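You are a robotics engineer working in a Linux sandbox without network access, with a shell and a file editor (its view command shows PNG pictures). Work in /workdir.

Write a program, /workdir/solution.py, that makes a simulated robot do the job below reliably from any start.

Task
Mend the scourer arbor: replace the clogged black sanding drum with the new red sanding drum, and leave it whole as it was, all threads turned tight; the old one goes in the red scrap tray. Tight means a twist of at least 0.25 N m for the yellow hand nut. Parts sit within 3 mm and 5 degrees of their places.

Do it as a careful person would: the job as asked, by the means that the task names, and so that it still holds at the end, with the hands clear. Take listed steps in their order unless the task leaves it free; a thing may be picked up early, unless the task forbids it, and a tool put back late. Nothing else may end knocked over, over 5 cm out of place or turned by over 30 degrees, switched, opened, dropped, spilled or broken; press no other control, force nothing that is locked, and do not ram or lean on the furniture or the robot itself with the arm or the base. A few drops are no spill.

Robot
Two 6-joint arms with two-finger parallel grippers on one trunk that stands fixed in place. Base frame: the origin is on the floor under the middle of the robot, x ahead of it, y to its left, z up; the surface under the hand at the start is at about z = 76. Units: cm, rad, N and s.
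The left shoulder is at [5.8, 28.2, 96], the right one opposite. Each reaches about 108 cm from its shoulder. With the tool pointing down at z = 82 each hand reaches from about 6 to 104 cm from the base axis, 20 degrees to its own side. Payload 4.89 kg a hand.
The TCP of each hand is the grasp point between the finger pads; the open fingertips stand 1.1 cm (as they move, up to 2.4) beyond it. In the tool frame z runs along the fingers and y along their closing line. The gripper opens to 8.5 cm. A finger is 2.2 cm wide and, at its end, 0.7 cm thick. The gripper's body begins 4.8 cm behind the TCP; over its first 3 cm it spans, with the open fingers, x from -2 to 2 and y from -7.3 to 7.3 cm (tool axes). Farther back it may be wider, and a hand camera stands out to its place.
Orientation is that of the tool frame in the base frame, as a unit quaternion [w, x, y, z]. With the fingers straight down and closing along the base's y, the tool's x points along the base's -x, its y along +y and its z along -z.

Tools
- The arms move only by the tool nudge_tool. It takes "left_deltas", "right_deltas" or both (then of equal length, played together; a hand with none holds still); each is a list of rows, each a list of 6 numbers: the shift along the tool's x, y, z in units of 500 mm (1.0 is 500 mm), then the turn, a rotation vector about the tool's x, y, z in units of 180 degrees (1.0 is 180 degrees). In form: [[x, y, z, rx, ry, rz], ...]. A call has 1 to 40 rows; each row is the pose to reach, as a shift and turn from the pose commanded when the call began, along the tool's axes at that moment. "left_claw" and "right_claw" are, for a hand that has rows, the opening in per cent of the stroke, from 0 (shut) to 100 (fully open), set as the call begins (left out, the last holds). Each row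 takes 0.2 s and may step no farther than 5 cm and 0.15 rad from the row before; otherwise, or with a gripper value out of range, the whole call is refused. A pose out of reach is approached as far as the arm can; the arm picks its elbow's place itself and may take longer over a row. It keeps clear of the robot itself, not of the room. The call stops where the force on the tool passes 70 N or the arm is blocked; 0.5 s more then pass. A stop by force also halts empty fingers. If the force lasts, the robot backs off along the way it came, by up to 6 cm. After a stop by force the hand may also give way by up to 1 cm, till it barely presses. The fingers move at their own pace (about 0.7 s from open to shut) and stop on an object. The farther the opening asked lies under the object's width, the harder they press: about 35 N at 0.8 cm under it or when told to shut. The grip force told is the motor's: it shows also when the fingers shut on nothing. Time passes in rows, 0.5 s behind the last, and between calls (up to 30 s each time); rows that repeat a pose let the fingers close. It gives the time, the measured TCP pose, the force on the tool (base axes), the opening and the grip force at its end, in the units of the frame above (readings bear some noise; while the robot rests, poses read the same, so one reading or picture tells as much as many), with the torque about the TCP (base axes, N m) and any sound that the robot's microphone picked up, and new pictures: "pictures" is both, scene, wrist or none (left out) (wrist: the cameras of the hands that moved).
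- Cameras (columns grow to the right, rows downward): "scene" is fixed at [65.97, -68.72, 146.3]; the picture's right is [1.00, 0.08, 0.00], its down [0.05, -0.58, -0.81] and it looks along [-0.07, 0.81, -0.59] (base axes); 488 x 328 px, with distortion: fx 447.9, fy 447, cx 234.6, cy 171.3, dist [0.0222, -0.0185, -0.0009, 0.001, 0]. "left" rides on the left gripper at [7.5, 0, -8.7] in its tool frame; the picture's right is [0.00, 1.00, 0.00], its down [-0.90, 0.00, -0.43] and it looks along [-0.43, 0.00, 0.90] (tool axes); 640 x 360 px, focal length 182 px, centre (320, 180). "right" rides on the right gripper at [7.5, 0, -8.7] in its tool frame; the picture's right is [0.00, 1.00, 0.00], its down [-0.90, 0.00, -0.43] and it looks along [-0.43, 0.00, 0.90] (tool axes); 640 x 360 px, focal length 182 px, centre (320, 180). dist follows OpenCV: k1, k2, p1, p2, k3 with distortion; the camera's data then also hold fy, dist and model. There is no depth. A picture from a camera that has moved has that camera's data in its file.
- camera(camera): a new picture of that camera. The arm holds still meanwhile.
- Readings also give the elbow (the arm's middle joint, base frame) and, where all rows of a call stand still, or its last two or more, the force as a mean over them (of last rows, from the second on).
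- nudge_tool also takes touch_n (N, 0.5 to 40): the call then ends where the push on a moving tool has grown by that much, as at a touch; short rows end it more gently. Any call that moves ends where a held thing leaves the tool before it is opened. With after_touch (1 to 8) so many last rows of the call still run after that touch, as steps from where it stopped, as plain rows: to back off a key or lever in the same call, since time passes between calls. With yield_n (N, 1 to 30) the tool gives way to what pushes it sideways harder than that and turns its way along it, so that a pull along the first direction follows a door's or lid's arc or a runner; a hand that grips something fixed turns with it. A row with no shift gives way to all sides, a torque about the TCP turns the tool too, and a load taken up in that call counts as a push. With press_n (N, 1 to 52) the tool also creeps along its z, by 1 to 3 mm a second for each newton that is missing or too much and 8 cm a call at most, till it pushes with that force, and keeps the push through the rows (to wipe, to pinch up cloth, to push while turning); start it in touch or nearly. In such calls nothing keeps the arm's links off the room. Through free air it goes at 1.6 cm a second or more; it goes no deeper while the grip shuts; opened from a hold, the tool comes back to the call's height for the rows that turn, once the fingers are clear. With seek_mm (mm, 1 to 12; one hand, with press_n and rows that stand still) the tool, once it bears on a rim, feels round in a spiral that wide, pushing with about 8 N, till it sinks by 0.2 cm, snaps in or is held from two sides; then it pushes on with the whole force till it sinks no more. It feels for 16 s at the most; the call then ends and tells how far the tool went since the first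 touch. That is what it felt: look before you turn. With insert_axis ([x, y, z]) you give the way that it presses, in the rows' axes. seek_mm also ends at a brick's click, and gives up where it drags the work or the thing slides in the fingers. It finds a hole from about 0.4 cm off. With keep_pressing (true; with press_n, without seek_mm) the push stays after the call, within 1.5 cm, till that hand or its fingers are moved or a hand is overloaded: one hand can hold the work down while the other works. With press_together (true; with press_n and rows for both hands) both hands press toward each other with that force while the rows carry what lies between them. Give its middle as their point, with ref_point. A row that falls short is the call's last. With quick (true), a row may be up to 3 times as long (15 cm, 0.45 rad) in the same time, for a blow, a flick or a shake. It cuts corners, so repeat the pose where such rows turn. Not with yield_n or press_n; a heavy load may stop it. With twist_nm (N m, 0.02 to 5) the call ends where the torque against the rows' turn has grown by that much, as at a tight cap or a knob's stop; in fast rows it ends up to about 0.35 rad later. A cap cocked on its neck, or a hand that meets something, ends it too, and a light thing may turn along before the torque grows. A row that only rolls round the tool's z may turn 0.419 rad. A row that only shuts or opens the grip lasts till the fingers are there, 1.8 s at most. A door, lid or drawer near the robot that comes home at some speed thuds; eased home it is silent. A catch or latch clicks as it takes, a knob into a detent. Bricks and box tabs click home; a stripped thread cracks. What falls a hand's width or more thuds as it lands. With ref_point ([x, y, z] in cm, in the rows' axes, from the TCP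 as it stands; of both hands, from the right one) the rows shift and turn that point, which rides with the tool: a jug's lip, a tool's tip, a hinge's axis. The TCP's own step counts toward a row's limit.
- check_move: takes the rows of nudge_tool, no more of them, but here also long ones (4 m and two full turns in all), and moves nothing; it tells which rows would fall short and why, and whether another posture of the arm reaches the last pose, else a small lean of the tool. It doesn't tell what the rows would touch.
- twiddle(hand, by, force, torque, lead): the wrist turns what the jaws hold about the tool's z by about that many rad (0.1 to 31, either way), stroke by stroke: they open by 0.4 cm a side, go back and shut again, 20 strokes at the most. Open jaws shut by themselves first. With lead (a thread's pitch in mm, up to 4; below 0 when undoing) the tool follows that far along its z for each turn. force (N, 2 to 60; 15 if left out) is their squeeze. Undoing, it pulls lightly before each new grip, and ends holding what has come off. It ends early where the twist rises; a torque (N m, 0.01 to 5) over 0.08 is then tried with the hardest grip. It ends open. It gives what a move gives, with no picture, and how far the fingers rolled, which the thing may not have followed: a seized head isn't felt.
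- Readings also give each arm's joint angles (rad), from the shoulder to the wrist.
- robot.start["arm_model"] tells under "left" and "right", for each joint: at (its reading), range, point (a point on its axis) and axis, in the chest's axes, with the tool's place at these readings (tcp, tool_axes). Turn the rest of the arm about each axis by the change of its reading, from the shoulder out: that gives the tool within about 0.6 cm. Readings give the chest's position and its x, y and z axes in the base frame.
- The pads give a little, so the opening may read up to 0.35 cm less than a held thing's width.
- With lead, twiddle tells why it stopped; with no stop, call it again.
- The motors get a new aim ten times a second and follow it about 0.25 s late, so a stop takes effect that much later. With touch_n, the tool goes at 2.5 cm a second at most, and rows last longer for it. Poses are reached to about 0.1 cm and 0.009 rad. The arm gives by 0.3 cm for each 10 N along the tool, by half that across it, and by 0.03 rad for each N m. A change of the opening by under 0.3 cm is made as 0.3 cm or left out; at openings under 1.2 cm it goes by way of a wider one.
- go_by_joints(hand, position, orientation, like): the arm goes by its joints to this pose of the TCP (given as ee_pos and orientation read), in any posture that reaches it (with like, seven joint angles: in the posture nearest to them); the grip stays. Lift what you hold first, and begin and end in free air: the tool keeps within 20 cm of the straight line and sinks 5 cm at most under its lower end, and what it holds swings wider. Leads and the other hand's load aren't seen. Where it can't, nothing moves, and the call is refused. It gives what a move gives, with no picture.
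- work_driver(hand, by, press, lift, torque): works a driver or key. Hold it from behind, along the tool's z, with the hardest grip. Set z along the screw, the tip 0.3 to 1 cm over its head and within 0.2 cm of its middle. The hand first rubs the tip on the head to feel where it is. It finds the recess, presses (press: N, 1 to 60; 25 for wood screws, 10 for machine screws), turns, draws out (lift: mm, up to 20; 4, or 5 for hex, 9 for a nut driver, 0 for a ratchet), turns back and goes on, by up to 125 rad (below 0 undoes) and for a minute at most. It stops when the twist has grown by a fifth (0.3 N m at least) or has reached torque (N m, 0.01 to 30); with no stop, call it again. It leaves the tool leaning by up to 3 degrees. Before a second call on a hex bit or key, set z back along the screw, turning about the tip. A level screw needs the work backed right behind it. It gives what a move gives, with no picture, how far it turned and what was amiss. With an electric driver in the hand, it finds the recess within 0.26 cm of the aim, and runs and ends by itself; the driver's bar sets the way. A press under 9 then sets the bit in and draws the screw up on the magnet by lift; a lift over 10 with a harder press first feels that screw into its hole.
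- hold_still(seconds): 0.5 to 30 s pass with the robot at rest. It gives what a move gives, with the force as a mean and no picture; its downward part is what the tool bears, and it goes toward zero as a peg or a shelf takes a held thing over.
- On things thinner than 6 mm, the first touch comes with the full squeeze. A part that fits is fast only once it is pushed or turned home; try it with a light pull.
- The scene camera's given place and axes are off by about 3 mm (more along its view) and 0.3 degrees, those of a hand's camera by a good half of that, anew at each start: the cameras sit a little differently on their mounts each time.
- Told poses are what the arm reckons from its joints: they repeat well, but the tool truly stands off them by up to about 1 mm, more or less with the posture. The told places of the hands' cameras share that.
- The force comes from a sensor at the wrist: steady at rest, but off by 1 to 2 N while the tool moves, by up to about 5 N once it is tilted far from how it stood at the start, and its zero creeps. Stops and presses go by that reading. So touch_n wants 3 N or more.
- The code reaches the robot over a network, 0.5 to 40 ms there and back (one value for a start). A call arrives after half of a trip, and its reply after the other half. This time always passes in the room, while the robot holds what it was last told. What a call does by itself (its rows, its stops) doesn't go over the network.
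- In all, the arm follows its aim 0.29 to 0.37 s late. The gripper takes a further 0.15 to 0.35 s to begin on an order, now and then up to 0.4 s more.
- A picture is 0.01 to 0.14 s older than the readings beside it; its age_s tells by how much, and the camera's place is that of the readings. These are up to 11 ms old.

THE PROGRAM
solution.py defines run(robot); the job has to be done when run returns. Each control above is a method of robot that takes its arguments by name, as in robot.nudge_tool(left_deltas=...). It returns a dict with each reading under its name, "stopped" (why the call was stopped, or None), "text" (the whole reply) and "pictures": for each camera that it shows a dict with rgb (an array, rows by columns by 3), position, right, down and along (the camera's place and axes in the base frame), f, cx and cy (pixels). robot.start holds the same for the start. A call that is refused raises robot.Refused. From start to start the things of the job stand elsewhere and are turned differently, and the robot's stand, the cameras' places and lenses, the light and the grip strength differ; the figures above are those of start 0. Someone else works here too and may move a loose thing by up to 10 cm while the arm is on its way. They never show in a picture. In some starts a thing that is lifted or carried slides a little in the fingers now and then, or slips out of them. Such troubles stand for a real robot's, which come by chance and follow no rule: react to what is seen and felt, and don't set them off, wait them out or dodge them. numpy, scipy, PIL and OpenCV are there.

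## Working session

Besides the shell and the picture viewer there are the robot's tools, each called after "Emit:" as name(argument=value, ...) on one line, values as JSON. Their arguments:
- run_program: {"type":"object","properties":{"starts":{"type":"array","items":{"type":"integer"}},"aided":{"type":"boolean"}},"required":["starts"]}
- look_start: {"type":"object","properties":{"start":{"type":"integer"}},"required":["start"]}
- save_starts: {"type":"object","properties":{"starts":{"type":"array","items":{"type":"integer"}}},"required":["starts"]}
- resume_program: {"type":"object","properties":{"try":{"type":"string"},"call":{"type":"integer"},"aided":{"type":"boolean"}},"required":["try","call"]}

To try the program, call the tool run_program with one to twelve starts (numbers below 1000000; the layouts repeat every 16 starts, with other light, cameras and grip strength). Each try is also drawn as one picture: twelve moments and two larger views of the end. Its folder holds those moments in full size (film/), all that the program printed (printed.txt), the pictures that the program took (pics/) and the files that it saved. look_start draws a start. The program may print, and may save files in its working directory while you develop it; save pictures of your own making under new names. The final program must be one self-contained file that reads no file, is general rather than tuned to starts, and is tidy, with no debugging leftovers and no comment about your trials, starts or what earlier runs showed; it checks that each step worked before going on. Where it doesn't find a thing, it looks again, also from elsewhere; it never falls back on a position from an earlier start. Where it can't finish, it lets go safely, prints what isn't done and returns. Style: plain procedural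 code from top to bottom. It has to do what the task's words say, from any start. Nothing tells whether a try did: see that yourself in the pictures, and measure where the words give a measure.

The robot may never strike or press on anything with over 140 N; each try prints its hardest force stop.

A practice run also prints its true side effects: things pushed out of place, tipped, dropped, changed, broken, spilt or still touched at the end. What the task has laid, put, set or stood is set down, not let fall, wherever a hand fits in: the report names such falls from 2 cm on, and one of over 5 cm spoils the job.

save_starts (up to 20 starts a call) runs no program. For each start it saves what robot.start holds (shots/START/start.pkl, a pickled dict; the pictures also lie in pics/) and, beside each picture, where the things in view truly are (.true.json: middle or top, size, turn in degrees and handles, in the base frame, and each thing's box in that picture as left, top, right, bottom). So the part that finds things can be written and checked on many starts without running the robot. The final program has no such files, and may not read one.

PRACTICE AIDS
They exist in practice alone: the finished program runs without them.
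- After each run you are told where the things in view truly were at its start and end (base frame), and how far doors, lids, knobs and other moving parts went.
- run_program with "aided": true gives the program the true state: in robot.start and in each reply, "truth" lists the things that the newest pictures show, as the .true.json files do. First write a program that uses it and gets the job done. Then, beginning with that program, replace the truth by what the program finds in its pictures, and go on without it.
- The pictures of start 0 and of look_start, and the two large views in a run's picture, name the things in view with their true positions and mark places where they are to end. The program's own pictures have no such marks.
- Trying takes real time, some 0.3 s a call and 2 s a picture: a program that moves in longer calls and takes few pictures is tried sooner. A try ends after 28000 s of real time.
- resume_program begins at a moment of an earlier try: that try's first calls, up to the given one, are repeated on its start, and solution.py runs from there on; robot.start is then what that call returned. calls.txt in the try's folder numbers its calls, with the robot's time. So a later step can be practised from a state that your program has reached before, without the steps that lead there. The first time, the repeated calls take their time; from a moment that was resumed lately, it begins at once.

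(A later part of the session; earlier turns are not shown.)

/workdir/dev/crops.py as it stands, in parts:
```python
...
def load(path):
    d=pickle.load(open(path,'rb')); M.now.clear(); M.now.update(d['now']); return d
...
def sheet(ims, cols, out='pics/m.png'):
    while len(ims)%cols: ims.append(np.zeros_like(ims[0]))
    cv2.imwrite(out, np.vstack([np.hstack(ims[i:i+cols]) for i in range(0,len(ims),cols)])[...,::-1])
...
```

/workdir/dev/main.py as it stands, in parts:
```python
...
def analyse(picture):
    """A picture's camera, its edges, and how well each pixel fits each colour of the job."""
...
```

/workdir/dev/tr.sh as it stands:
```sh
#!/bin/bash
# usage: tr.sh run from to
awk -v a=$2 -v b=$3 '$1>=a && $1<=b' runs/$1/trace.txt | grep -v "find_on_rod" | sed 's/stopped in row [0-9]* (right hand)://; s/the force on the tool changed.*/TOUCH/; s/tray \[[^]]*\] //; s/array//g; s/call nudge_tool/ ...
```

```bash
cd /workdir && cat dev/crops.py; cat dev/test_park.py; ls dev; ls runs
```

```text
import sys, pickle, numpy as np, cv2
sys.path.insert(0,'dev'); import main as M
def load(path):
    d=pickle.load(open(path,'rb')); M.now.clear(); M.now.update(d['now']); return d
def crop(path, centre=(0,0,9), half=32, scale=5):
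    d=load(path); v=M.placed_camera(d, M.now['mount'])
    c=M.project(v, M.now['arbor']+np.array(centre)).round().astype(int)
    im=np.pad(d['rgb'],((half,half),(half,half),(0,0)))[c[1]:c[1]+2*half, c[0]:c[0]+2*half]
    im=cv2.resize(im,None,fx=scale,fy=scale,interpolation=cv2.INTER_CUBIC)
    cv2.putText(im,path.replace('runs/','')[:-4],(2,12),0,0.4,(0,255,0))
    return im
def sheet(ims, cols, out='pics/m.png'):
    while len(ims)%cols: ims.append(np.zeros_like(ims[0]))
    cv2.imwrite(out, np.vstack([np.hstack(ims[i:i+cols]) for i in range(0,len(ims),cols)])[...,::-1])
def surveys(run):
    last=None
    for l in open(run+'/trace.txt'):
        w=l.split()
        if len(w)>2 and w[1]=='look': last=int(w[2])
        if len(w)>2 and w[1]=='survey': yield l.split('survey ')[1].split(' rod')[0], 'rod None' not in l, f"{run}/p{last:03d}.pkl"
if __name__=='__main__':
    ims=[]
    for run in sys.argv[1:]:
        s=list(surveys(run))
        for nm in ('lower spacer','upper spacer'):
            x=[p for n,on,p in s if n==nm]
            ims+=[crop(x[-2]),crop(x[-1])]
    sheet(ims,4)
import sys,glob,pickle,time,numpy as np,cv2
sys.path.insert(0,'dev'); import main as M; from crops import *
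ims=[]
for run in sys.argv[1:]:
    s=list(surveys(run))
    if not s: continue
    d=load(s[0][2]); 
    M.move=lambda *a:None; M.look=lambda: M.analyse(d)
    M.map_bench()
    v=M.hide_fingers(M.analyse(d)); M.now['overview']=v; A=M.now['arbor']
    M.note_tray(v); M.now['places']={}; M.now['on rod']=None
    M.find_parts(v,'new drum')
    out=[]; t0=time.time()
    for nm in M.KEPT:
        sp=[x[0] for x in M.parking_spots(nm,[M.PARTS[nm]['posture'][1]])]
        if not sp: out.append(None); continue
        M.now['places'][nm]=sp[0]; out.append((sp[0]-A)[:2].round().astype(int).tolist()+[len(sp)])
    free=[M.free_yaw(nm,p,[M.PARTS[nm]['posture'][1]]) is not None for nm,p in M.now['places'].items()]
    print(run[5:],A[:2].round(),M.now['plate'][1].round(1),M.now['plate'][0][0].round(2),(M.now['places']['new drum']-A)[:2].round(),out,'ALLFREE' if all(free) else free,round(time.time()-t0,1))
cal0.py
col.py
col2.py
crops.py
geo.py
handgeo.py
inject.py
inject_nut.py
kin.py
last.py
lib0.py
lib1.py
main.py
main_v1.py
mont.py
ortho.py
showmaps.py
stat_aim.py
stat_face.py
stat_thread.py
strip_tail.py
t1.py
t2.py
t3.py
t4.py
t5.py
t6.py
t7.py
t_bad.py
tail.py
test_askew.py
test_hand.py
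test_loose.py
test_park.py
test_rod.py
test_vis.py
tr.sh
vis0.py
002_start0
003_start0
004_start0
005_start0
006_start0
007_start0
007_start1
007_start14
008_start0
008_start1
008_start14
008_start2
010_start0
010_start3
011_start4
011_start5
012_start4
012_start5
013_start1
013_start2
013_start4
013_start5
013_start6
013_start7
013_start8
013_start9
014_start10
014_start11
014_start12
014_start13
014_start14
014_start15
015_start16
015_start17
015_start18
015_start19
015_start20
015_start21
016_start22
016_start23
016_start24
016_start25
016_start26
016_start27
017_start28
017_start30
017_start33
018_start36
018_start37
018_start38
018_start39
018_start40
018_start41
018_start42
018_start43
018_start44
018_start45
018_start46
018_start47
019_start29
019_start31
019_start32
019_start34
019_start35
019_start47
```

```bash
cd /workdir && grep -n "blocked" runs/019_*/trace.txt | cut -c1-330 | head -40; cat dev/kin.py; ls runs/019_start47 | head -20
```

```text
runs/019_start32/trace.txt:420:   887    call nudge_tool ['touch_n'] [12.25 11.01  3.55] F [1.0, 0.2, 0.2] Tz -0.03 w 6.59 g 0.1 stopped in row 36 (right hand): the arm was blocked (forearm on something outside); the commanded pose is now the measured one  
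runs/019_start32/trace.txt:435:   923    call nudge_tool ['touch_n'] [12.45 10.61  4.83] F [0.4, 0.3, 0.1] Tz -0.04 w 6.59 g 0.2 stopped in row 36 (right hand): the arm was blocked (forearm on something outside); the commanded pose is now the measured one  
runs/019_start32/trace.txt:450:   957    call nudge_tool ['touch_n'] [12.1  10.68  3.57] F [0.3, 0.5, -0.1] Tz -0.04 w 6.59 g 0.1 stopped in row 35 (right hand): the arm was blocked (forearm on something outside); the commanded pose is now the measured one  
runs/019_start32/trace.txt:480:  1029    call nudge_tool ['touch_n'] [12.3  10.55  4.79] F [0.7, 0.3, -0.1] Tz -0.04 w 6.64 g 0.0 stopped in row 36 (right hand): the arm was blocked (forearm on something outside); the commanded pose is now the measured one  
runs/019_start47/trace.txt:362:   827    call nudge_tool ['touch_n'] [11.75  9.56  4.29] F [0.6, 1.2, 0.0] Tz -0.07 w 8.0 g 0.0 stopped in row 36 (right hand): the arm was blocked (forearm on something outside); the commanded pose is now the measured one  
runs/019_start47/trace.txt:377:   861    call nudge_tool ['touch_n'] [11.67  9.7   4.24] F [0.1, 1.1, -0.2] Tz -0.04 w 8.0 g 0.1 stopped in row 37 (right hand): the arm was blocked (forearm on something outside); the commanded pose is now the measured one  
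runs/019_start47/trace.txt:392:   896    call nudge_tool ['touch_n'] [11.73  9.76  4.53] F [-0.1, 0.4, -0.4] Tz -0.01 w 8.0 g 0.0 stopped in row 36 (right hand): the arm was blocked (forearm on something outside); the commanded pose is now the measured one  
runs/019_start47/trace.txt:407:   931    call nudge_tool ['touch_n'] [11.68  9.81  4.49] F [0.1, 0.2, 0.0] Tz 0.0 w 8.0 g 0.0 stopped in row 36 (right hand): the arm was blocked (forearm on something outside); the commanded pose is now the measured one  
runs/019_start47/trace.txt:422:   966    call nudge_tool ['touch_n'] [11.76  9.79  4.35] F [0.0, 0.4, 0.8] Tz -0.01 w 8.0 g 0.0 stopped in row 37 (right hand): the arm was blocked (forearm on something outside); the commanded pose is now the measured one  
runs/019_start47/trace.txt:437:  1001    call nudge_tool ['touch_n'] [11.57 10.14  3.38] F [-0.9, 0.4, 0.7] Tz 0.01 w 8.0 g 0.0 stopped in row 36 (right hand): the arm was blocked (forearm on something outside); the commanded pose is now the measured one  
runs/019_start47/trace.txt:454:  1042    call nudge_tool ['touch_n'] [11.87 10.1   4.48] F [0.0, 0.6, 0.2] Tz -0.02 w 8.0 g 0.0 stopped in row 36 (right hand): the arm was blocked (forearm on something outside); the commanded pose is now the measured one  
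import pickle,numpy as np,sys
from scipy.spatial.transform import Rotation as Rot
from scipy.optimize import least_squares
sys.path.insert(0,'dev')
from lib0 import tool
M=pickle.load(open('shots/0/start.pkl','rb'))['arm_model']['right']
def fk(q):
    R=np.eye(3);t=np.zeros(3);pts=[]
    for a,p,ax,qq in zip(M['at'],M['point'],M['axis'],q):
        p=np.array(p);pts.append(R@p+t)
        Rj=Rot.from_rotvec(np.array(ax)*(qq-a)).as_matrix()
        t=t+R@(p-Rj@p);R=R@Rj
    return R@np.array(M['tcp'])+t+[0,0,96],R@np.array(M['tool_axes']).T,np.array(pts)+[0,0,96]
def ik(p,R,q):
    def f(q):
        pp,RR,_=fk(q);return np.r_[pp-p,30*Rot.from_matrix(RR@R.T).as_rotvec()]
    s=least_squares(f,q);return s.x,np.linalg.norm(s.fun)
if __name__=='__main__':
  for P in ((46,-1,96),(76,4,98),(76,4,82),(30,-30,78),(30,12,78),(85,-30,78),(86,12,78),(66,29,80)):
    print(P)
    for h in (0,20,40,60,90,120,150):
        q=np.array(M['at'])
        for a in np.linspace(0,1,8): q,e=ik(np.array(P)*a+np.array([52,-20,111])*(1-a),tool((h-180)*a,-45*a),q)
        pts=fk(q)[2]
        print('   h',h,np.round(q[[0,1,3,4,5,6]],2),round(e,2),'w1',np.round(pts[4]),'wc',np.round(pts[6]))
calls.txt
film
film.png
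p001.pkl
p002.pkl
p003.pkl
p004.pkl
p005.pkl
p006.pkl
p007.pkl
p008.pkl
p009.pkl
p010.pkl
p011.pkl
p012.pkl
p013.pkl
p014.pkl
p015.pkl
p016.pkl
p017.pkl
```

```bash
cd /workdir && dev/tr.sh 019_start47 790 865 260; cat > /tmp/a.py <<'E'
import sys,pickle,numpy as np
sys.path.insert(0,'dev')
import main as M, kin
from crops import *
np.set_printoptions(precision=1,suppress=True,linewidth=200)
for k,v in kin.M.items(): print(k, np.array(v) if k!='x' else v)
E
python /tmp/a.py
```

```text
 796 ['right_claw'] [ -4.02 -10.02 31.89] F [0.51, 0.62, 0.15] Tz 0.01 w 8.48 g 0.1 
 796 look 78
 796 survey upper spacer rod [0. 0. 9.9] {'nut': (-1.3, -15.0), 'flange': (-4.7, 11.1), 'felt bob': (11.1, 9.7), 'old drum': (-10.0, 25.5)} [(([ 0.09, 0.05, 10.26]), 0)]
 798 look 79
 801 look 80
 804 look 81
 806 look 82
 808 look 83
 808 survey felt bob rod None {'nut': (-1.0, -15.0), 'flange': (-4.7, 11.1), 'felt bob': (11.1, 10.0), 'old drum': (-10.0, 25.5)} [(([11.39, 9.85, 0.06]), 0)]
 808 == put_on (felt bob)
 808 == take_off (felt bob)
 808 == gather (felt bob)
 812 look 84
 812 find_askew (view felt bob) -> (([11.3 9.9 0. ] None))
 818 ['right_claw'] [11.07 9.95 10.06] F [0.11, 0.58, 1.34] Tz 0.01 w 8.0 g 0.0 
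 827 ['touch_n'] [11.75 9.56 4.29] F [0.6, 1.2, 0.0] Tz -0.07 w 8.0 g 0.0 the arm was blocked (forearm on something outside); the commanded pose is now the measured one 
 827 feel_down (9.00 0.25 4) -> True
 830 ['right_claw'] [11.77 9.54 5.23] F [0.4, 0.47, 0.27] Tz -0.01 w 5.08 g 0.0 
 831 ['right_claw'] [11.76 9.54 5.23] F [0.37, 0.5, 0.28] Tz -0.03 w 5.08 g 0.1 
 833 ['right_claw'] [11.76 9.54 5.23] F [0.37, 0.5, 0.27] Tz -0.02 w 7.08 g 0.0 
 833 == let_go ()
 843 ['right_claw'] [ -4.06 -10.01 31.94] F [0.43, 0.68, 0.31] Tz 0.02 w 8.48 g 0.0 
 843 look 85
 843 survey felt bob rod None {'nut': (-1.3, -15.0), 'flange': (-4.7, 11.1), 'felt bob': (11.1, 9.7), 'old drum': (-10.0, 25.2)} [(([11.39, 9.85, 0.06]), 0)]
 843 == put_on (felt bob)
 843 == take_off (felt bob)
 843 == gather (felt bob)
 846 look 86
 846 find_askew (view felt bob) -> (([11.3 9.9 0. ] None))
 852 ['right_claw'] [11.01 9.96 10.02] F [0.23, 0.16, 1.12] Tz 0.02 w 8.0 g 0.0 
 861 ['touch_n'] [11.67 9.7 4.24] F [0.1, 1.1, -0.2] Tz -0.04 w 8.0 g 0.1 the arm was blocked (forearm on something outside); the commanded pose is now the measured one 
 861 feel_down (9.00 0.25 4) -> True
 864 ['right_claw'] [11.68 9.67 5.15] F [-0.08, 0.13, -0.08] Tz -0.01 w 5.08 g 0.0 
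at [0.2 0.  0.  1.6 1.6 1.6 0.2]
range [[-3.   3. ]
 [-1.7  2. ]
 [ 0.   0. ]
 [ 0.   2.9]
 [-1.2  4.8]
 [-3.   3. ]
 [-3.1  3.1]]
point [[  6.  -42.    0. ]
 [  3.6 -28.4   0. ]
 [  3.6 -28.4   0. ]
 [  6.  -41.3  42.5]
 [ 44.5 -34.6  39.5]
 [ 42.3 -22.1  39.5]
 [ 52.2 -20.4  29.5]]
axis [[ 0.   0.   1. ]
 [-0.2  1.   0. ]
 [ 0.   0.   0. ]
 [-0.2  1.   0. ]
 [ 0.2 -1.   0. ]
 [-1.  -0.2 -0. ]
 [ 0.   0.  -1. ]]
slides [False False False False False False False]
tcp [ 52.2 -20.4  15.3]
tool_axes [[-1.  0. -0.]
 [ 0.  1.  0.]
 [ 0.  0. -1.]]
```

```bash
cd /workdir && cat > /tmp/a.py <<'E'
import sys,pickle,numpy as np,cv2
sys.path.insert(0,'dev')
import main as M
from crops import *
ims=[]
for p in ['runs/019_start47/p082.pkl','runs/019_start47/p084.pkl','runs/019_start47/p079.pkl']:
    d=load(p); v=M.analyse(d)
    w=(v['colours']['wood']*255).astype(np.uint8)
    ims+= [d['rgb'], np.dstack([w]*3)]
sheet(ims,2)
E
python /tmp/a.py; cat shots/0/pics/*scene*.true.json | python -c "
import json,sys
for t in (lambda d: d if isinstance(d,list) else d.get('things',d))(json.load(sys.stdin)): print({k:v for k,v in t.items() if k!='box'})" | cut -c1-220
```

```text
{'name': 'new red sanding drum', 'centre': [57.1, -12.9, 77.5], 'size': [5.6, 5.6, 3.0], 'yaw': 39.0, 'tilt': 0, 'foot_top_z': [76.0, 79.0]}
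{'name': 'arbor spacer', 'centre': [61.0, -1.0, 83.2], 'size': [3.2, 3.2, 1.2], 'yaw': -90.0, 'tilt': 0, 'foot_top_z': [82.6, 83.8]}
{'name': 'blue sanding drum', 'centre': [61.0, -1.0, 85.0], 'size': [5.0, 5.0, 2.4], 'yaw': -90.0, 'tilt': 0, 'foot_top_z': [83.8, 86.2]}
{'name': 'felt bob', 'centre': [61.0, -1.0, 88.4], 'size': [5.6, 5.6, 2.0], 'yaw': -90.0, 'tilt': 0, 'foot_top_z': [87.4, 89.4]}
{'name': 'arbor flange', 'centre': [61.0, -1.0, 89.9], 'size': [4.2, 4.2, 1.0], 'yaw': -90.0, 'tilt': 0, 'foot_top_z': [89.4, 90.4]}
{'name': 'yellow hand nut', 'centre': [61.0, -1.0, 91.3], 'size': [3.8, 3.8, 1.9], 'yaw': -90.0, 'tilt': 0, 'foot_top_z': [90.4, 92.3]}
{'name': 'clogged black sanding drum', 'centre': [61.0, -1.0, 81.1], 'size': [5.6, 5.6, 3.0], 'yaw': -90.0, 'tilt': 0, 'foot_top_z': [79.6, 82.6]}
{'name': 'red scrap tray', 'top': [51.0, 24.0, 76.4], 'size': [11.6, 8.6], 'yaw': -90.0}
{'name': 'red scrap tray', 'centre': [51.0, 24.0, 77.5], 'size': [13.0, 10.0, 3.0], 'yaw': -90.0, 'tilt': 0, 'foot_top_z': [76.0, 79.0]}
{'name': 'low carton front flap', 'centre': [81.2, -26.0, 81.9], 'handles': [[82.7, -26.0, 79.3]], 'moves': 'turns', 'axis': [0.0, -1.0, 0.0], 'pivot': [78.9, -26.0, 85.5], 'now': -60.0, 'shut_open': [0.0, 150.0]}
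{'name': 'low carton left flap', 'centre': [91.5, -11.5, 91.4], 'handles': [[91.5, -9.8, 96.0]], 'moves': 'turns', 'axis': [-1.0, 0.0, 0.0], 'pivot': [91.5, -13.7, 85.9], 'now': 110.0, 'shut_open': [0.0, 150.0]}
```

View /workdir/pics/m.png

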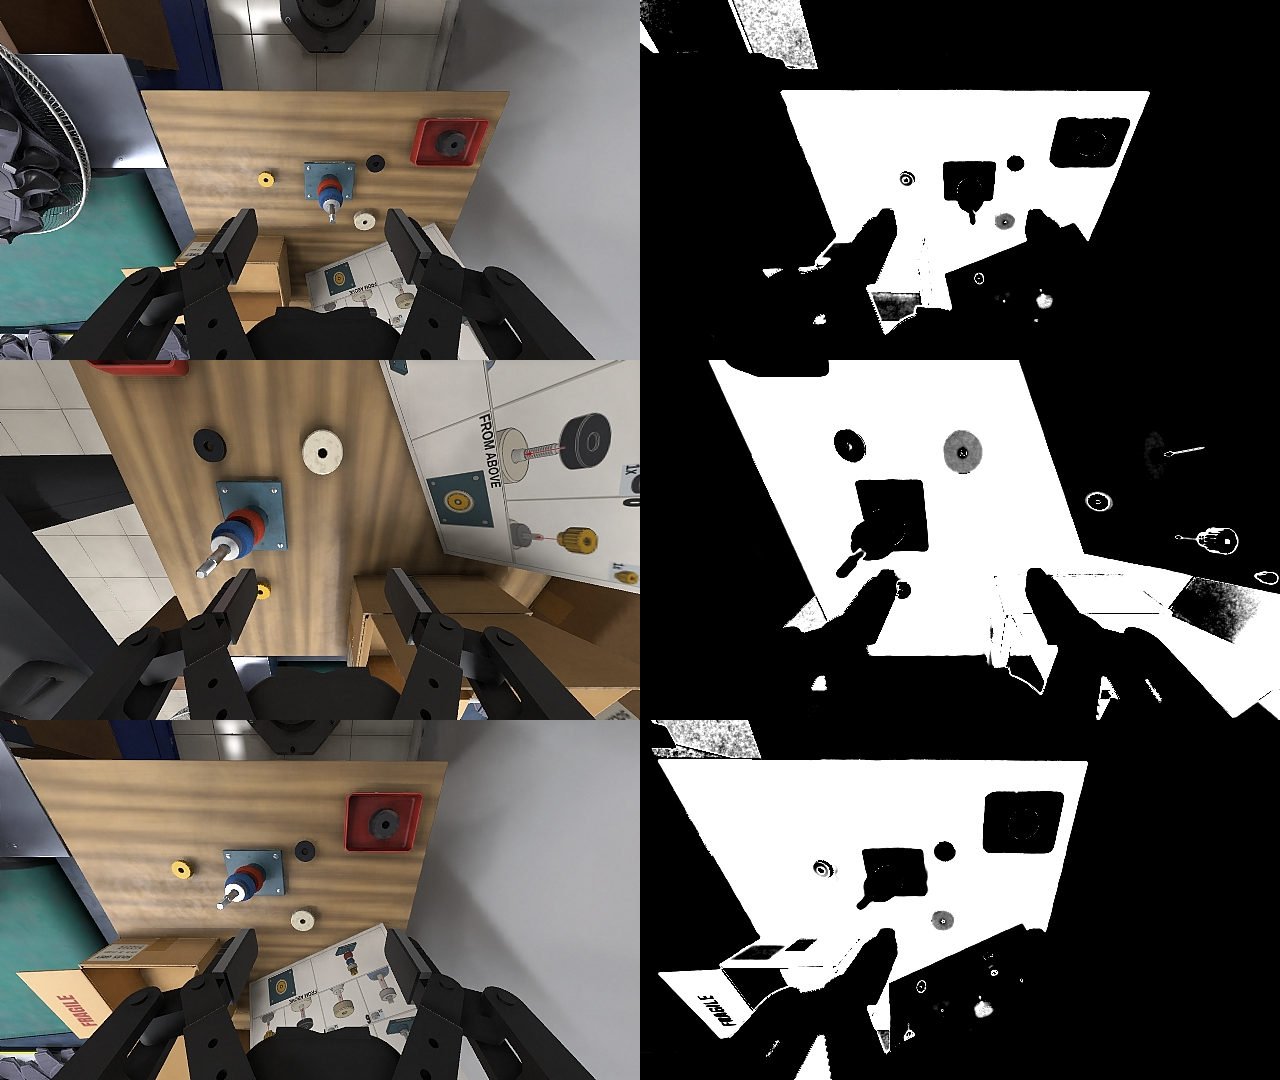

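```bash
cd /workdir && dev/tr.sh 018_start40 0 2000 170 | awk 'NR<75'; echo ...; dev/tr.sh 018_start40 0 2000 170 | tail -75
```

```text
 4 look 1
 6 look 2
 6 fit_part (view nut [ 0.64 0.95 14.4 ] 0.60 1.60) -> [ 0.36 0.86 15.28]
 7 look 3
 7 fit_part (view nut [-0.16 0.12 14.4 ] 0.60 0.60) -> [ 0.07 0.05 14.18]
 9 ['right_claw'] [-0.11 0.03 23.2 ] F [0.6, -0.13, -0.27] Tz 0.02 w 1.56 g 0.0 
 17 ['touch_n'] [ 0.01 -0.03 18.05] F [-0.2, -0.3, 0.1] Tz 0.01 w 1.56 g 0.3 TOUCH
 17 feel_down (4) -> True
 21 ['right_claw'] [ 0.01 -0.08 21.21] F [0.24, -0.14, -0.39] Tz -0.01 w 8.52 g 0.1 
 24 look 4
 24 fit_part (view nut [ 0.38 -0.02 14.4 ] 0.60 0.40) -> [ 0.38 -0.34 15.13]
 27 look 5
 27 fit_part (view nut [ 0.27 0.04 14.4 ] 0.60 0.40) -> [ 0.05 -0.01 14.94]
 30 look 6
 30 fit_part (view nut [ 0.24 0.23 14.4 ] 0.60 0.40) -> [ 0.24 0.34 14.84]
 32 look 7
 32 fit_part (view nut [ 0.25 0.09 14.4 ] 0.60 0.40) -> [ 0.23 0.01 15.2 ]
 34 look 8
 34 fit_part (view nut [ 0.23 0.04 14.4 ] 0.60 0.40) -> [ 0.2 -0.14 15.29]
 37 look 9
 37 fit_part (view nut [ 0.26 0.25 14.4 ] 0.60 0.40) -> [ 0.25 0.35 14.84]
 38 look 10
 38 fit_part (view nut [ 0.25 0.21 14.4 ] 0.60 0.40) -> [ 0.27 0.24 14.62]
 40 fit_part (view nut [ 0. 0. 14.4] 0.50) -> [-0.03 -0.04 14.4 ]
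 40 fit_part (view nut [ 0. 0. 14.4] 0.50) -> [ 0.02 0.05 14.4 ]
 40 arbor [66.04 4.01 75.95] mount [ 0.1 -0.05 0.07 0.12 -0.05 0.02] {(-90.0, 45.0): ([-0.03, -0.04, 0. ]), (-90.0, 0.0): ([0.02, 0.05, 0. ])} wood [ 0.2 -0.33 4.64]
 43 look 11
 44 look 12
 44 survey new drum rod None {'new drum': (-5.7, -9.9)} 
 45 look 13
 45 survey nut rod [ 0. 0. 14.5] {'new drum': (-5.7, -9.9)} 
 45 == take_off (nut)
 45 == grip_on_rod (nut)
 50 ['right_claw'] [-0.02 0.22 21.09] F [0.13, 0.22, 0.11] Tz 0.01 w 5.84 g 0.1 
 52 feel_down (3.34 0.50 5) -> False
 54 feel_down (0.64 0.15 5) -> False
 56 ['right_claw'] [-0.06 0.21 17.16] F [-1.01, -0.45, 0.26] Tz 0.01 w 3.8 g 34.6 
 56 == unscrew ()
 128 call twiddle ['hand', 'by', 'lead', 'force'] [-0.03 0.03 17.66] F [0.61, 0.15, -0.84] Tz 0.0 w 5.56 g 0.0 -17.279
 196 call twiddle ['hand', 'by', 'lead', 'force'] [-0.06 0.01 17.95] F [0.05, 0.25, -0.3] Tz 0.0 w 5.68 g 0.0 -12.566
 245 call twiddle ['hand', 'by', 'lead', 'force'] [-0.05 0. 18.69] F [0.3, 0.2, -0.6] Tz 0.01 w 3.8 g 41.5 it has come off its thread and is still held -9.425
 246 ['right_claw'] [-0.06 0. 18.68] F [0.12, 0.13, -0.72] Tz 0.01 w 3.8 g 42.3 
 246 == lift_off_rod ()
 248 parking_spots (nut {0.0}) -> (([ 5. -14. 0.] -90.00) ([-11. 10. 0.] -90.00) ([ 1. 15. 0.] -90.00))
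 248 == set_down ([ 5. -14. 0.] (-90.00 0.00) 1.60 0.90)
 260 look 14
 260 fit_part (view nut [ 4.98 -14.07 4.48] 1.20 1.60) -> [ 5.05 -13.91 5.28]
 260 grip True off-nominal [ 0.06 0.07 -0.03] at [ 5.05 -14.07 5.08] 
 263 feel_down (4.28 0.40) -> False
 266 ['touch_n'] [ 4.99 -14.08 2.9 ] F [0.3, 0.0, 0.5] Tz 0.01 w 3.8 g 41.2 TOUCH
 266 feel_down (2.50) -> True
 267 ['right_claw'] [ 4.99 -14.08 2.9 ] F [0.27, 0.0, -0.08] Tz 0.02 w 5.36 g 0.2 
 276 ['right_claw'] [ -3.94 -10.05 31.99] F [0.36, 0.41, -0.63] Tz -0.01 w 8.52 g 0.0 
 276 look 15
 276 survey nut rod None {'new drum': (-5.7, -9.9), 'nut': (5.0, -14.0)} 
 277 look 16
 277 survey flange rod [ 0. 0. 13.55] {'new drum': (-5.7, -9.9), 'nut': (5.0, -14.0)} 
 277 == take_off (flange)
 277 == grip_on_rod (flange)
 282 ['right_claw'] [ 0.02 0.02 20.8 ] F [0.54, 0.07, -0.38] Tz 0.0 w 6.24 g 0.1 
 285 feel_down (4.33 0.50 5) -> False
 286 feel_down (0.64 0.15 5) -> False
 288 ['right_claw'] [ 0.01 0.08 15.86] F [-1.28, 0.36, -0.26] Tz 0.01 w 4.2 g 37.2 
 288 == lift_off_rod ()
 291 parking_spots (flange {0.0}) -> (([-11. 10. 0.] -90.00) ([ 1. 15. 0.] -90.00) ([-14. -5. 0.] -90.00))
 291 == set_down ([-11. 10. 0.] (-90.00 0.00) 1.60 0.90)
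 296 look 17
 296 fit_part (view flange [-10.99 10.08 4.48] 1.20 1.60) -> [-10.93 10.42 4.92]
 296 grip True off-nominal [ 0.05 -0.02 0.01] at [-10.94 10.09 4.48] 
 299 feel_down (3.68 0.40) -> False
 302 ['touch_n'] [-10.96 10.01 2.51] F [0.8, 0.9, 0.1] Tz 0.01 w 4.2 g 36.6 TOUCH
 302 feel_down (2.50) -> True
 303 ['right_claw'] [-10.96 10.02 2.51] F [0.42, 0.63, -0.04] Tz 0.0 w 5.8 g 0.1 
 312 ['right_claw'] [-3.98 -9.97 32.11] F [0.03, 0.67, -0.46] Tz 0.0 w 8.52 g 0.0 
...
 757 feel_down (2.74 0.12) -> True
 759 ['right_claw'] [-0.05 0. 13.69] F [0.18, 0.61, -0.34] Tz 0.02 w 7.28 g 0.1 
 766 ['right_claw'] [ -3.95 -10.03 32.01] F [-0.15, 0.19, -0.64] Tz -0.01 w 8.52 g 0.0 
 766 look 70
 766 survey felt bob rod [ 0. 0. 11.65] {'nut': (5.0, -14.0), 'flange': (-10.9, 10.4), 'old drum': (-9.9, 25.5)} 
 767 look 71
 767 survey flange rod None {'nut': (5.0, -14.0), 'flange': (-10.9, 10.4), 'old drum': (-9.9, 25.5)} 
 767 == put_on (flange)
 767 == hover_over (flange (-90.00 0.00))
 774 ['right_claw'] [-10.85 10.43 6.93] F [0.23, 0.81, -0.59] Tz 0.02 w 6.24 g 0.1 
 774 look 72
 774 fit_part (view flange [-11.1 9.76 0. ] 0.60) -> [-10.96 10.03 0. ]
 774 == pick (flange [-10.96 10.03 0. ] (-90.00 0.00))
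 778 feel_down (3.55 0.35 5) -> False
 780 ['right_claw'] [-10.93 10.07 2.49] F [-0.31, 0.22, 0.0] Tz 0.03 w 4.2 g 36.9 
 781 look 73
 781 fit_part (view flange [-10.95 10.03 1.45] 1.20 1.60) -> [-10.85 10.24 1.75]
 781 grip True off-nominal [ 0.1 -0.06 -0.02] at [-10.86 10.01 1.45] 
 781 == aim_at_rod (flange)
 786 look 74
 786 fit_part (view flange [ 0.09 0.11 19.07] 1.20 1.60) -> [ 0.06 0.52 19.52]
 786 grip True off-nominal [ 0.07 0.01 -0.02] at [ 0.06 0.18 19.07] 
 788 look 75
 788 fit_part (view flange [ 0.01 0.06 16.96] 1.20 1.60) -> [ 0.01 0.39 17.44]
 788 grip True off-nominal [ 0.07 -0.03 -0.02] at [ 0.01 0.02 16.96] 
 788 == thread_on (flange)
 793 feel_down (2.86 0.13) -> False
 793 feel_down (0.01 0.40) -> False
 796 ['touch_n'] [-0.08 0.08 15.84] F [0.2, 0.7, -0.1] Tz 0.02 w 4.2 g 37.3 TOUCH
 796 feel_down (2.71 0.12) -> True
 798 ['right_claw'] [-0.08 0.08 15.85] F [0.17, 0.55, -0.51] Tz 0.01 w 5.8 g 0.1 
 804 ['right_claw'] [ -3.94 -10.03 31.95] F [0.39, 0.57, -0.78] Tz -0.01 w 8.52 g 0.0 
 804 look 76
 804 survey flange rod [ 0. 0. 13.45] {'nut': (5.0, -14.0), 'old drum': (-9.9, 25.5)} 
 805 look 77
 805 survey nut rod None {'nut': (5.0, -14.0), 'old drum': (-9.9, 25.5)} 
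 805 == put_on (nut)
 805 == hover_over (nut (-90.00 0.00))
 812 ['right_claw'] [ 5.05 -14.02 7.29] F [0.19, 0.32, -0.26] Tz 0.02 w 5.8 g 0.0 
 812 look 78
 812 fit_part (view nut [ 5.05 -13.83 0. ] 0.60) -> [ 5.04 -14.03 0. ]
 812 fit_part (view nut's hub [ 5.04 -14.03 0. ] 0.80) -> None
 812 == pick (nut [ 5.04 -14.03 0. ] (-90.00 0.00))
 816 feel_down (3.48 0.35 5) -> False
 818 ['right_claw'] [ 5.04 -14.06 2.72] F [0.15, 0.81, -0.23] Tz 0.01 w 3.8 g 34.9 
 819 look 79
 819 fit_part (view nut [ 5.02 -14. 1.48] 1.20 1.60) -> [ 5.07 -13.92 1.7 ]
 819 grip True off-nominal [ 0.04 -0.07 0.03] at [ 5.07 -14.1 1.48] 
 819 == aim_at_rod (nut)
 824 look 80
 824 fit_part (view nut [-0.02 0.09 18.92] 1.20 1.60) -> [ 0.01 0.25 19.1 ]
 824 grip True off-nominal [ 0.07 -0.06 0.03] at [ 0. 0.11 18.92] 
 826 look 81
 826 fit_part (view nut [ 0.06 0.02 17.07] 1.20 1.60) -> [ 0.06 0.16 17.21]
 826 grip True off-nominal [ 0.07 -0.03 0.03] at [ 0.06 0.04 17.07] 
 826 == thread_on (nut)
 828 feel_down (1.07 0.13) -> False
 828 feel_down (-0.06 0.40) -> False
 830 ['touch_n'] [-0.06 0.06 18. ] F [0.3, 0.1, -0.1] Tz 0.01 w 3.8 g 34.8 TOUCH
 830 feel_down (2.64 0.12) -> True
 830 == tighten ()
 896 call twiddle ['hand', 'by', 'lead', 'force', 'torque'] [-0.07 -0.03 17.72] F [-0.09, 0.58, -0.7] Tz 0.0 w 5.56 g 0.0 16.232
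 962 call twiddle ['hand', 'by', 'lead', 'force', 'torque'] [-0.09 -0.03 17.34] F [0.19, 0.73, -0.25] Tz 0.0 w 5.64 g 0.0 15.708
 1011 call twiddle ['hand', 'by', 'lead', 'force', 'torque'] [-0.1 0. 17.14] F [-0.13, 0.18, -0.63] Tz -0.01 w 5.56 g 0.1 the twist at the wrist rose to the torque asked 
 1013 ['right_claw'] [-0.1 0. 17.13] F [-0.16, 0.19, -0.06] Tz 0.21 w 3.68 g 33.3 
 1015 [] [-0.1 0. 17.13] F [-0.5, -0.6, -0.1] Tz 0.04 w 3.68 g 33.7 
 1017 [] [-0.1 0. 17.12] F [0.2, 0.1, -0.4] Tz 0.24 w 3.68 g 33.7 
 1019 [] [-0.1 0. 17.11] F [-0.2, 0.1, 0.4] Tz 0.41 w 3.68 g 33.6 
 1021 [] [-0.11 0. 17.11] F [0.2, 0.7, -0.8] Tz 0.48 w 3.68 g 33.5 
 1024 ['right_claw'] [-0.11 0. 17.11] F [-0.14, 0.2, -0.65] Tz 0.0 w 5.36 g 0.0 
 1029 ['right_claw'] [ -3.92 -10. 31.97] F [-0.23, 0.19, -0.5] Tz 0.01 w 8.52 g 0.1 
 1029 look 82
 1029 survey nut rod [ 0. 0. 14.55] {'old drum': (-9.9, 25.5)} 
 1030 look 83
 1030 survey old drum rod None {'old drum': (-9.9, 25.5)} 
```

```bash
cd /workdir && for f in runs/01[3-9]_*/trace.txt; do grep -n "left the tool" $f | while IFS=: read n rest; do echo "$f $(echo $rest | cut -c1-70) || $(head -$n $f | grep '==' | tail -2 | tr -s ' ' | tr '\n' ' ' | cut -c1-130)"; done; done; ls -d runs/01[3-9]_* | wc -l
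```

```text
runs/013_start2/trace.txt 817 call nudge_tool ['press_n', 'seek_mm', 'insert_axis'] [-0.05 0.51  ||  794 == aim_at_rod (felt bob)  805 == thread_on (felt bob) 
runs/013_start2/trace.txt 827 call nudge_tool ['press_n', 'seek_mm', 'insert_axis'] [-0.08 0.66  ||  794 == aim_at_rod (felt bob)  805 == thread_on (felt bob) 
runs/013_start5/trace.txt 335 call nudge_tool ['touch_n'] [-0.07 0.05 16.37] F [-0.2, 0.7, -1.3] ||  321 == grip_on_rod (felt bob)  333 == lift_off_rod () 
runs/013_start6/trace.txt 341 call nudge_tool ['touch_n'] [ 0.09 0.04 15. ] F [1.0, 0.6, -0.4] T ||  326 == grip_on_rod (felt bob)  339 == lift_off_rod () 
runs/013_start8/trace.txt 820 call nudge_tool ['press_n', 'seek_mm', 'insert_axis'] [ 0.08 -0.28 ||  794 == aim_at_rod (felt bob)  800 == thread_on (felt bob) 
runs/013_start9/trace.txt 596 call nudge_tool [] [ -2.96 -11.3 21.57] F [0.4, 1.8, 2.5] Tz 0.08  ||  578 == pick (lower spacer (45.00 0.00))  592 == aim_at_rod (lower spacer) 
runs/014_start12/trace.txt 270 call nudge_tool ['touch_n'] [-7.98 -7.99 4.32] F [0.1, 0.2, 2.2] T ||  253 == lift_off_rod ()  255 == set_down ([-8. -8. 0.] (-90.00 0.00) 1.60 0.90) 
runs/015_start17/trace.txt 692 call nudge_tool [] [-8.48 3.53 4.37] F [0.7, 1.7, 0.6] Tz -0.06 w  ||  671 == take_off (lower spacer)  671 == gather (lower spacer) 
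runs/015_start19/trace.txt 542 call nudge_tool [] [ 5.21 -23.02 4.05] F [0.7, -0.1, -0.6] Tz -0.0 ||  525 == put_on (new drum)  525 == pick (new drum (-135.00 45.00)) 
runs/016_start24/trace.txt 330 call nudge_tool ['right_claw'] [ 3.02 -8.57 3.6 ] F [0.05, -0.32,  ||  306 == take_off (flange)  306 == gather (flange) 
runs/016_start25/trace.txt 785 call nudge_tool ['press_n', 'seek_mm', 'insert_axis'] [ 0.02 0.05  ||  759 == aim_at_rod (felt bob)  768 == thread_on (felt bob) 
runs/016_start27/trace.txt 375 call nudge_tool [] [ 1.99 15.1 14.63] F [-0.1, -0.3, -0.3] Tz 0.0  ||  366 == lift_off_rod ()  370 == set_down ([ 2. 15. 0.] (-90.00 0.00) 1.60 0.90) 
runs/017_start28/trace.txt 303 call nudge_tool [] [ -9.16 -10.32 6.14] F [0.5, -3.5, -1.3] Tz -0. ||  243 == lift_off_rod ()  245 == set_down ([ -9. -12. 0.] (-90.00 0.00) 1.60 0.90) 
runs/017_start28/trace.txt 671 call nudge_tool ['right_claw'] [ -5.26 -29.43 2.19] F [-0.07, -0.3 ||  652 == take_off (new drum)  652 == gather (new drum) 
runs/017_start28/trace.txt 707 call nudge_tool ['right_claw'] [ -7.96 -21.59 2.53] F [-1.58, 1.93 ||  694 == hover_over (new drum (-90.00 45.00))  701 == pick (new drum [ -7.98 -20.93 0. ] (-90.00 45.00)) 
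runs/017_start28/trace.txt 810 call nudge_tool ['right_claw'] [ 8.71 -12.6 2.59] F [-1.86, 2.39,  ||  796 == hover_over (blue drum (-105.00 45.00))  804 == pick (blue drum [ 8.98 -11.99 0. ] (-105.00 45.00)) 
runs/017_start28/trace.txt 949 call nudge_tool ['right_claw'] [-11. 10.07 2.23] F [-0.3, -0.43, 0 ||  936 == hover_over (felt bob (-90.00 0.00))  943 == pick (felt bob [-10.96 10. 0. ] (-90.00 0.00)) 
runs/017_start33/trace.txt 972 call nudge_tool [] [ 0.06 -14.99 21.31] F [0.3, -0.1, 0.4] Tz -0.0 ||  962 == pick (flange [ 0.1 -14.97 0. ] (-90.00 0.00))  969 == aim_at_rod (flange) 
runs/018_start36/trace.txt 268 call nudge_tool [] [ -9.04 -11.9 21.39] F [0.6, 0.1, 0.4] Tz 0.0 w ||  256 == lift_off_rod ()  257 == set_down ([ -9. -12. 0.] (-90.00 0.00) 1.60 0.90) 
runs/018_start37/trace.txt 326 call nudge_tool ['right_claw'] [-0.09 0.07 13.76] F [0.0, 0.74, 1. ||  313 == take_off (felt bob)  313 == grip_on_rod (felt bob) 
runs/018_start37/trace.txt 655 call nudge_tool ['right_claw'] [-3.37 13.31 2.68] F [-0.51, 0.24,  ||  641 == hover_over (blue drum (-120.00 45.00))  649 == pick (blue drum [-2.96 13.99 0. ] (-120.00 45.00)) 
runs/018_start38/trace.txt 386 call nudge_tool [] [-12.01 -3.97 7.07] F [-0.2, 0.9, -0.3] Tz -0.0 ||  376 == lift_off_rod ()  380 == set_down ([-12. -4. 0.] (-90.00 0.00) 1.60 0.90) 
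runs/018_start39/trace.txt 806 call nudge_tool ['press_n', 'seek_mm', 'insert_axis'] [ 0.14 0.1 1 ||  778 == aim_at_rod (felt bob)  789 == thread_on (felt bob) 
runs/018_start41/trace.txt 776 call nudge_tool ['press_n', 'seek_mm', 'insert_axis'] [ 0.05 -0.19 ||  741 == aim_at_rod (felt bob)  752 == thread_on (felt bob) 
runs/019_start29/trace.txt 250 call nudge_tool [] [-5.74 -7.01 21.31] F [-0.1, -0.1, -0.5] Tz 0.0 ||  242 == lift_off_rod ()  244 == set_down ([ -9.43 -11.42 0. ] (-90.00 0.00) 1.60 0.90) 
runs/019_start32/trace.txt 998 call nudge_tool [] [11.66 10.41 5.31] F [0.8, -0.1, -0.1] Tz -0.01 ||  974 == take_off (flange)  974 == gather (flange) 
runs/019_start34/trace.txt 851 call nudge_tool ['press_n', 'seek_mm', 'insert_axis'] [-0.01 -0.06 ||  820 == aim_at_rod (felt bob)  831 == thread_on (felt bob) 
47
```

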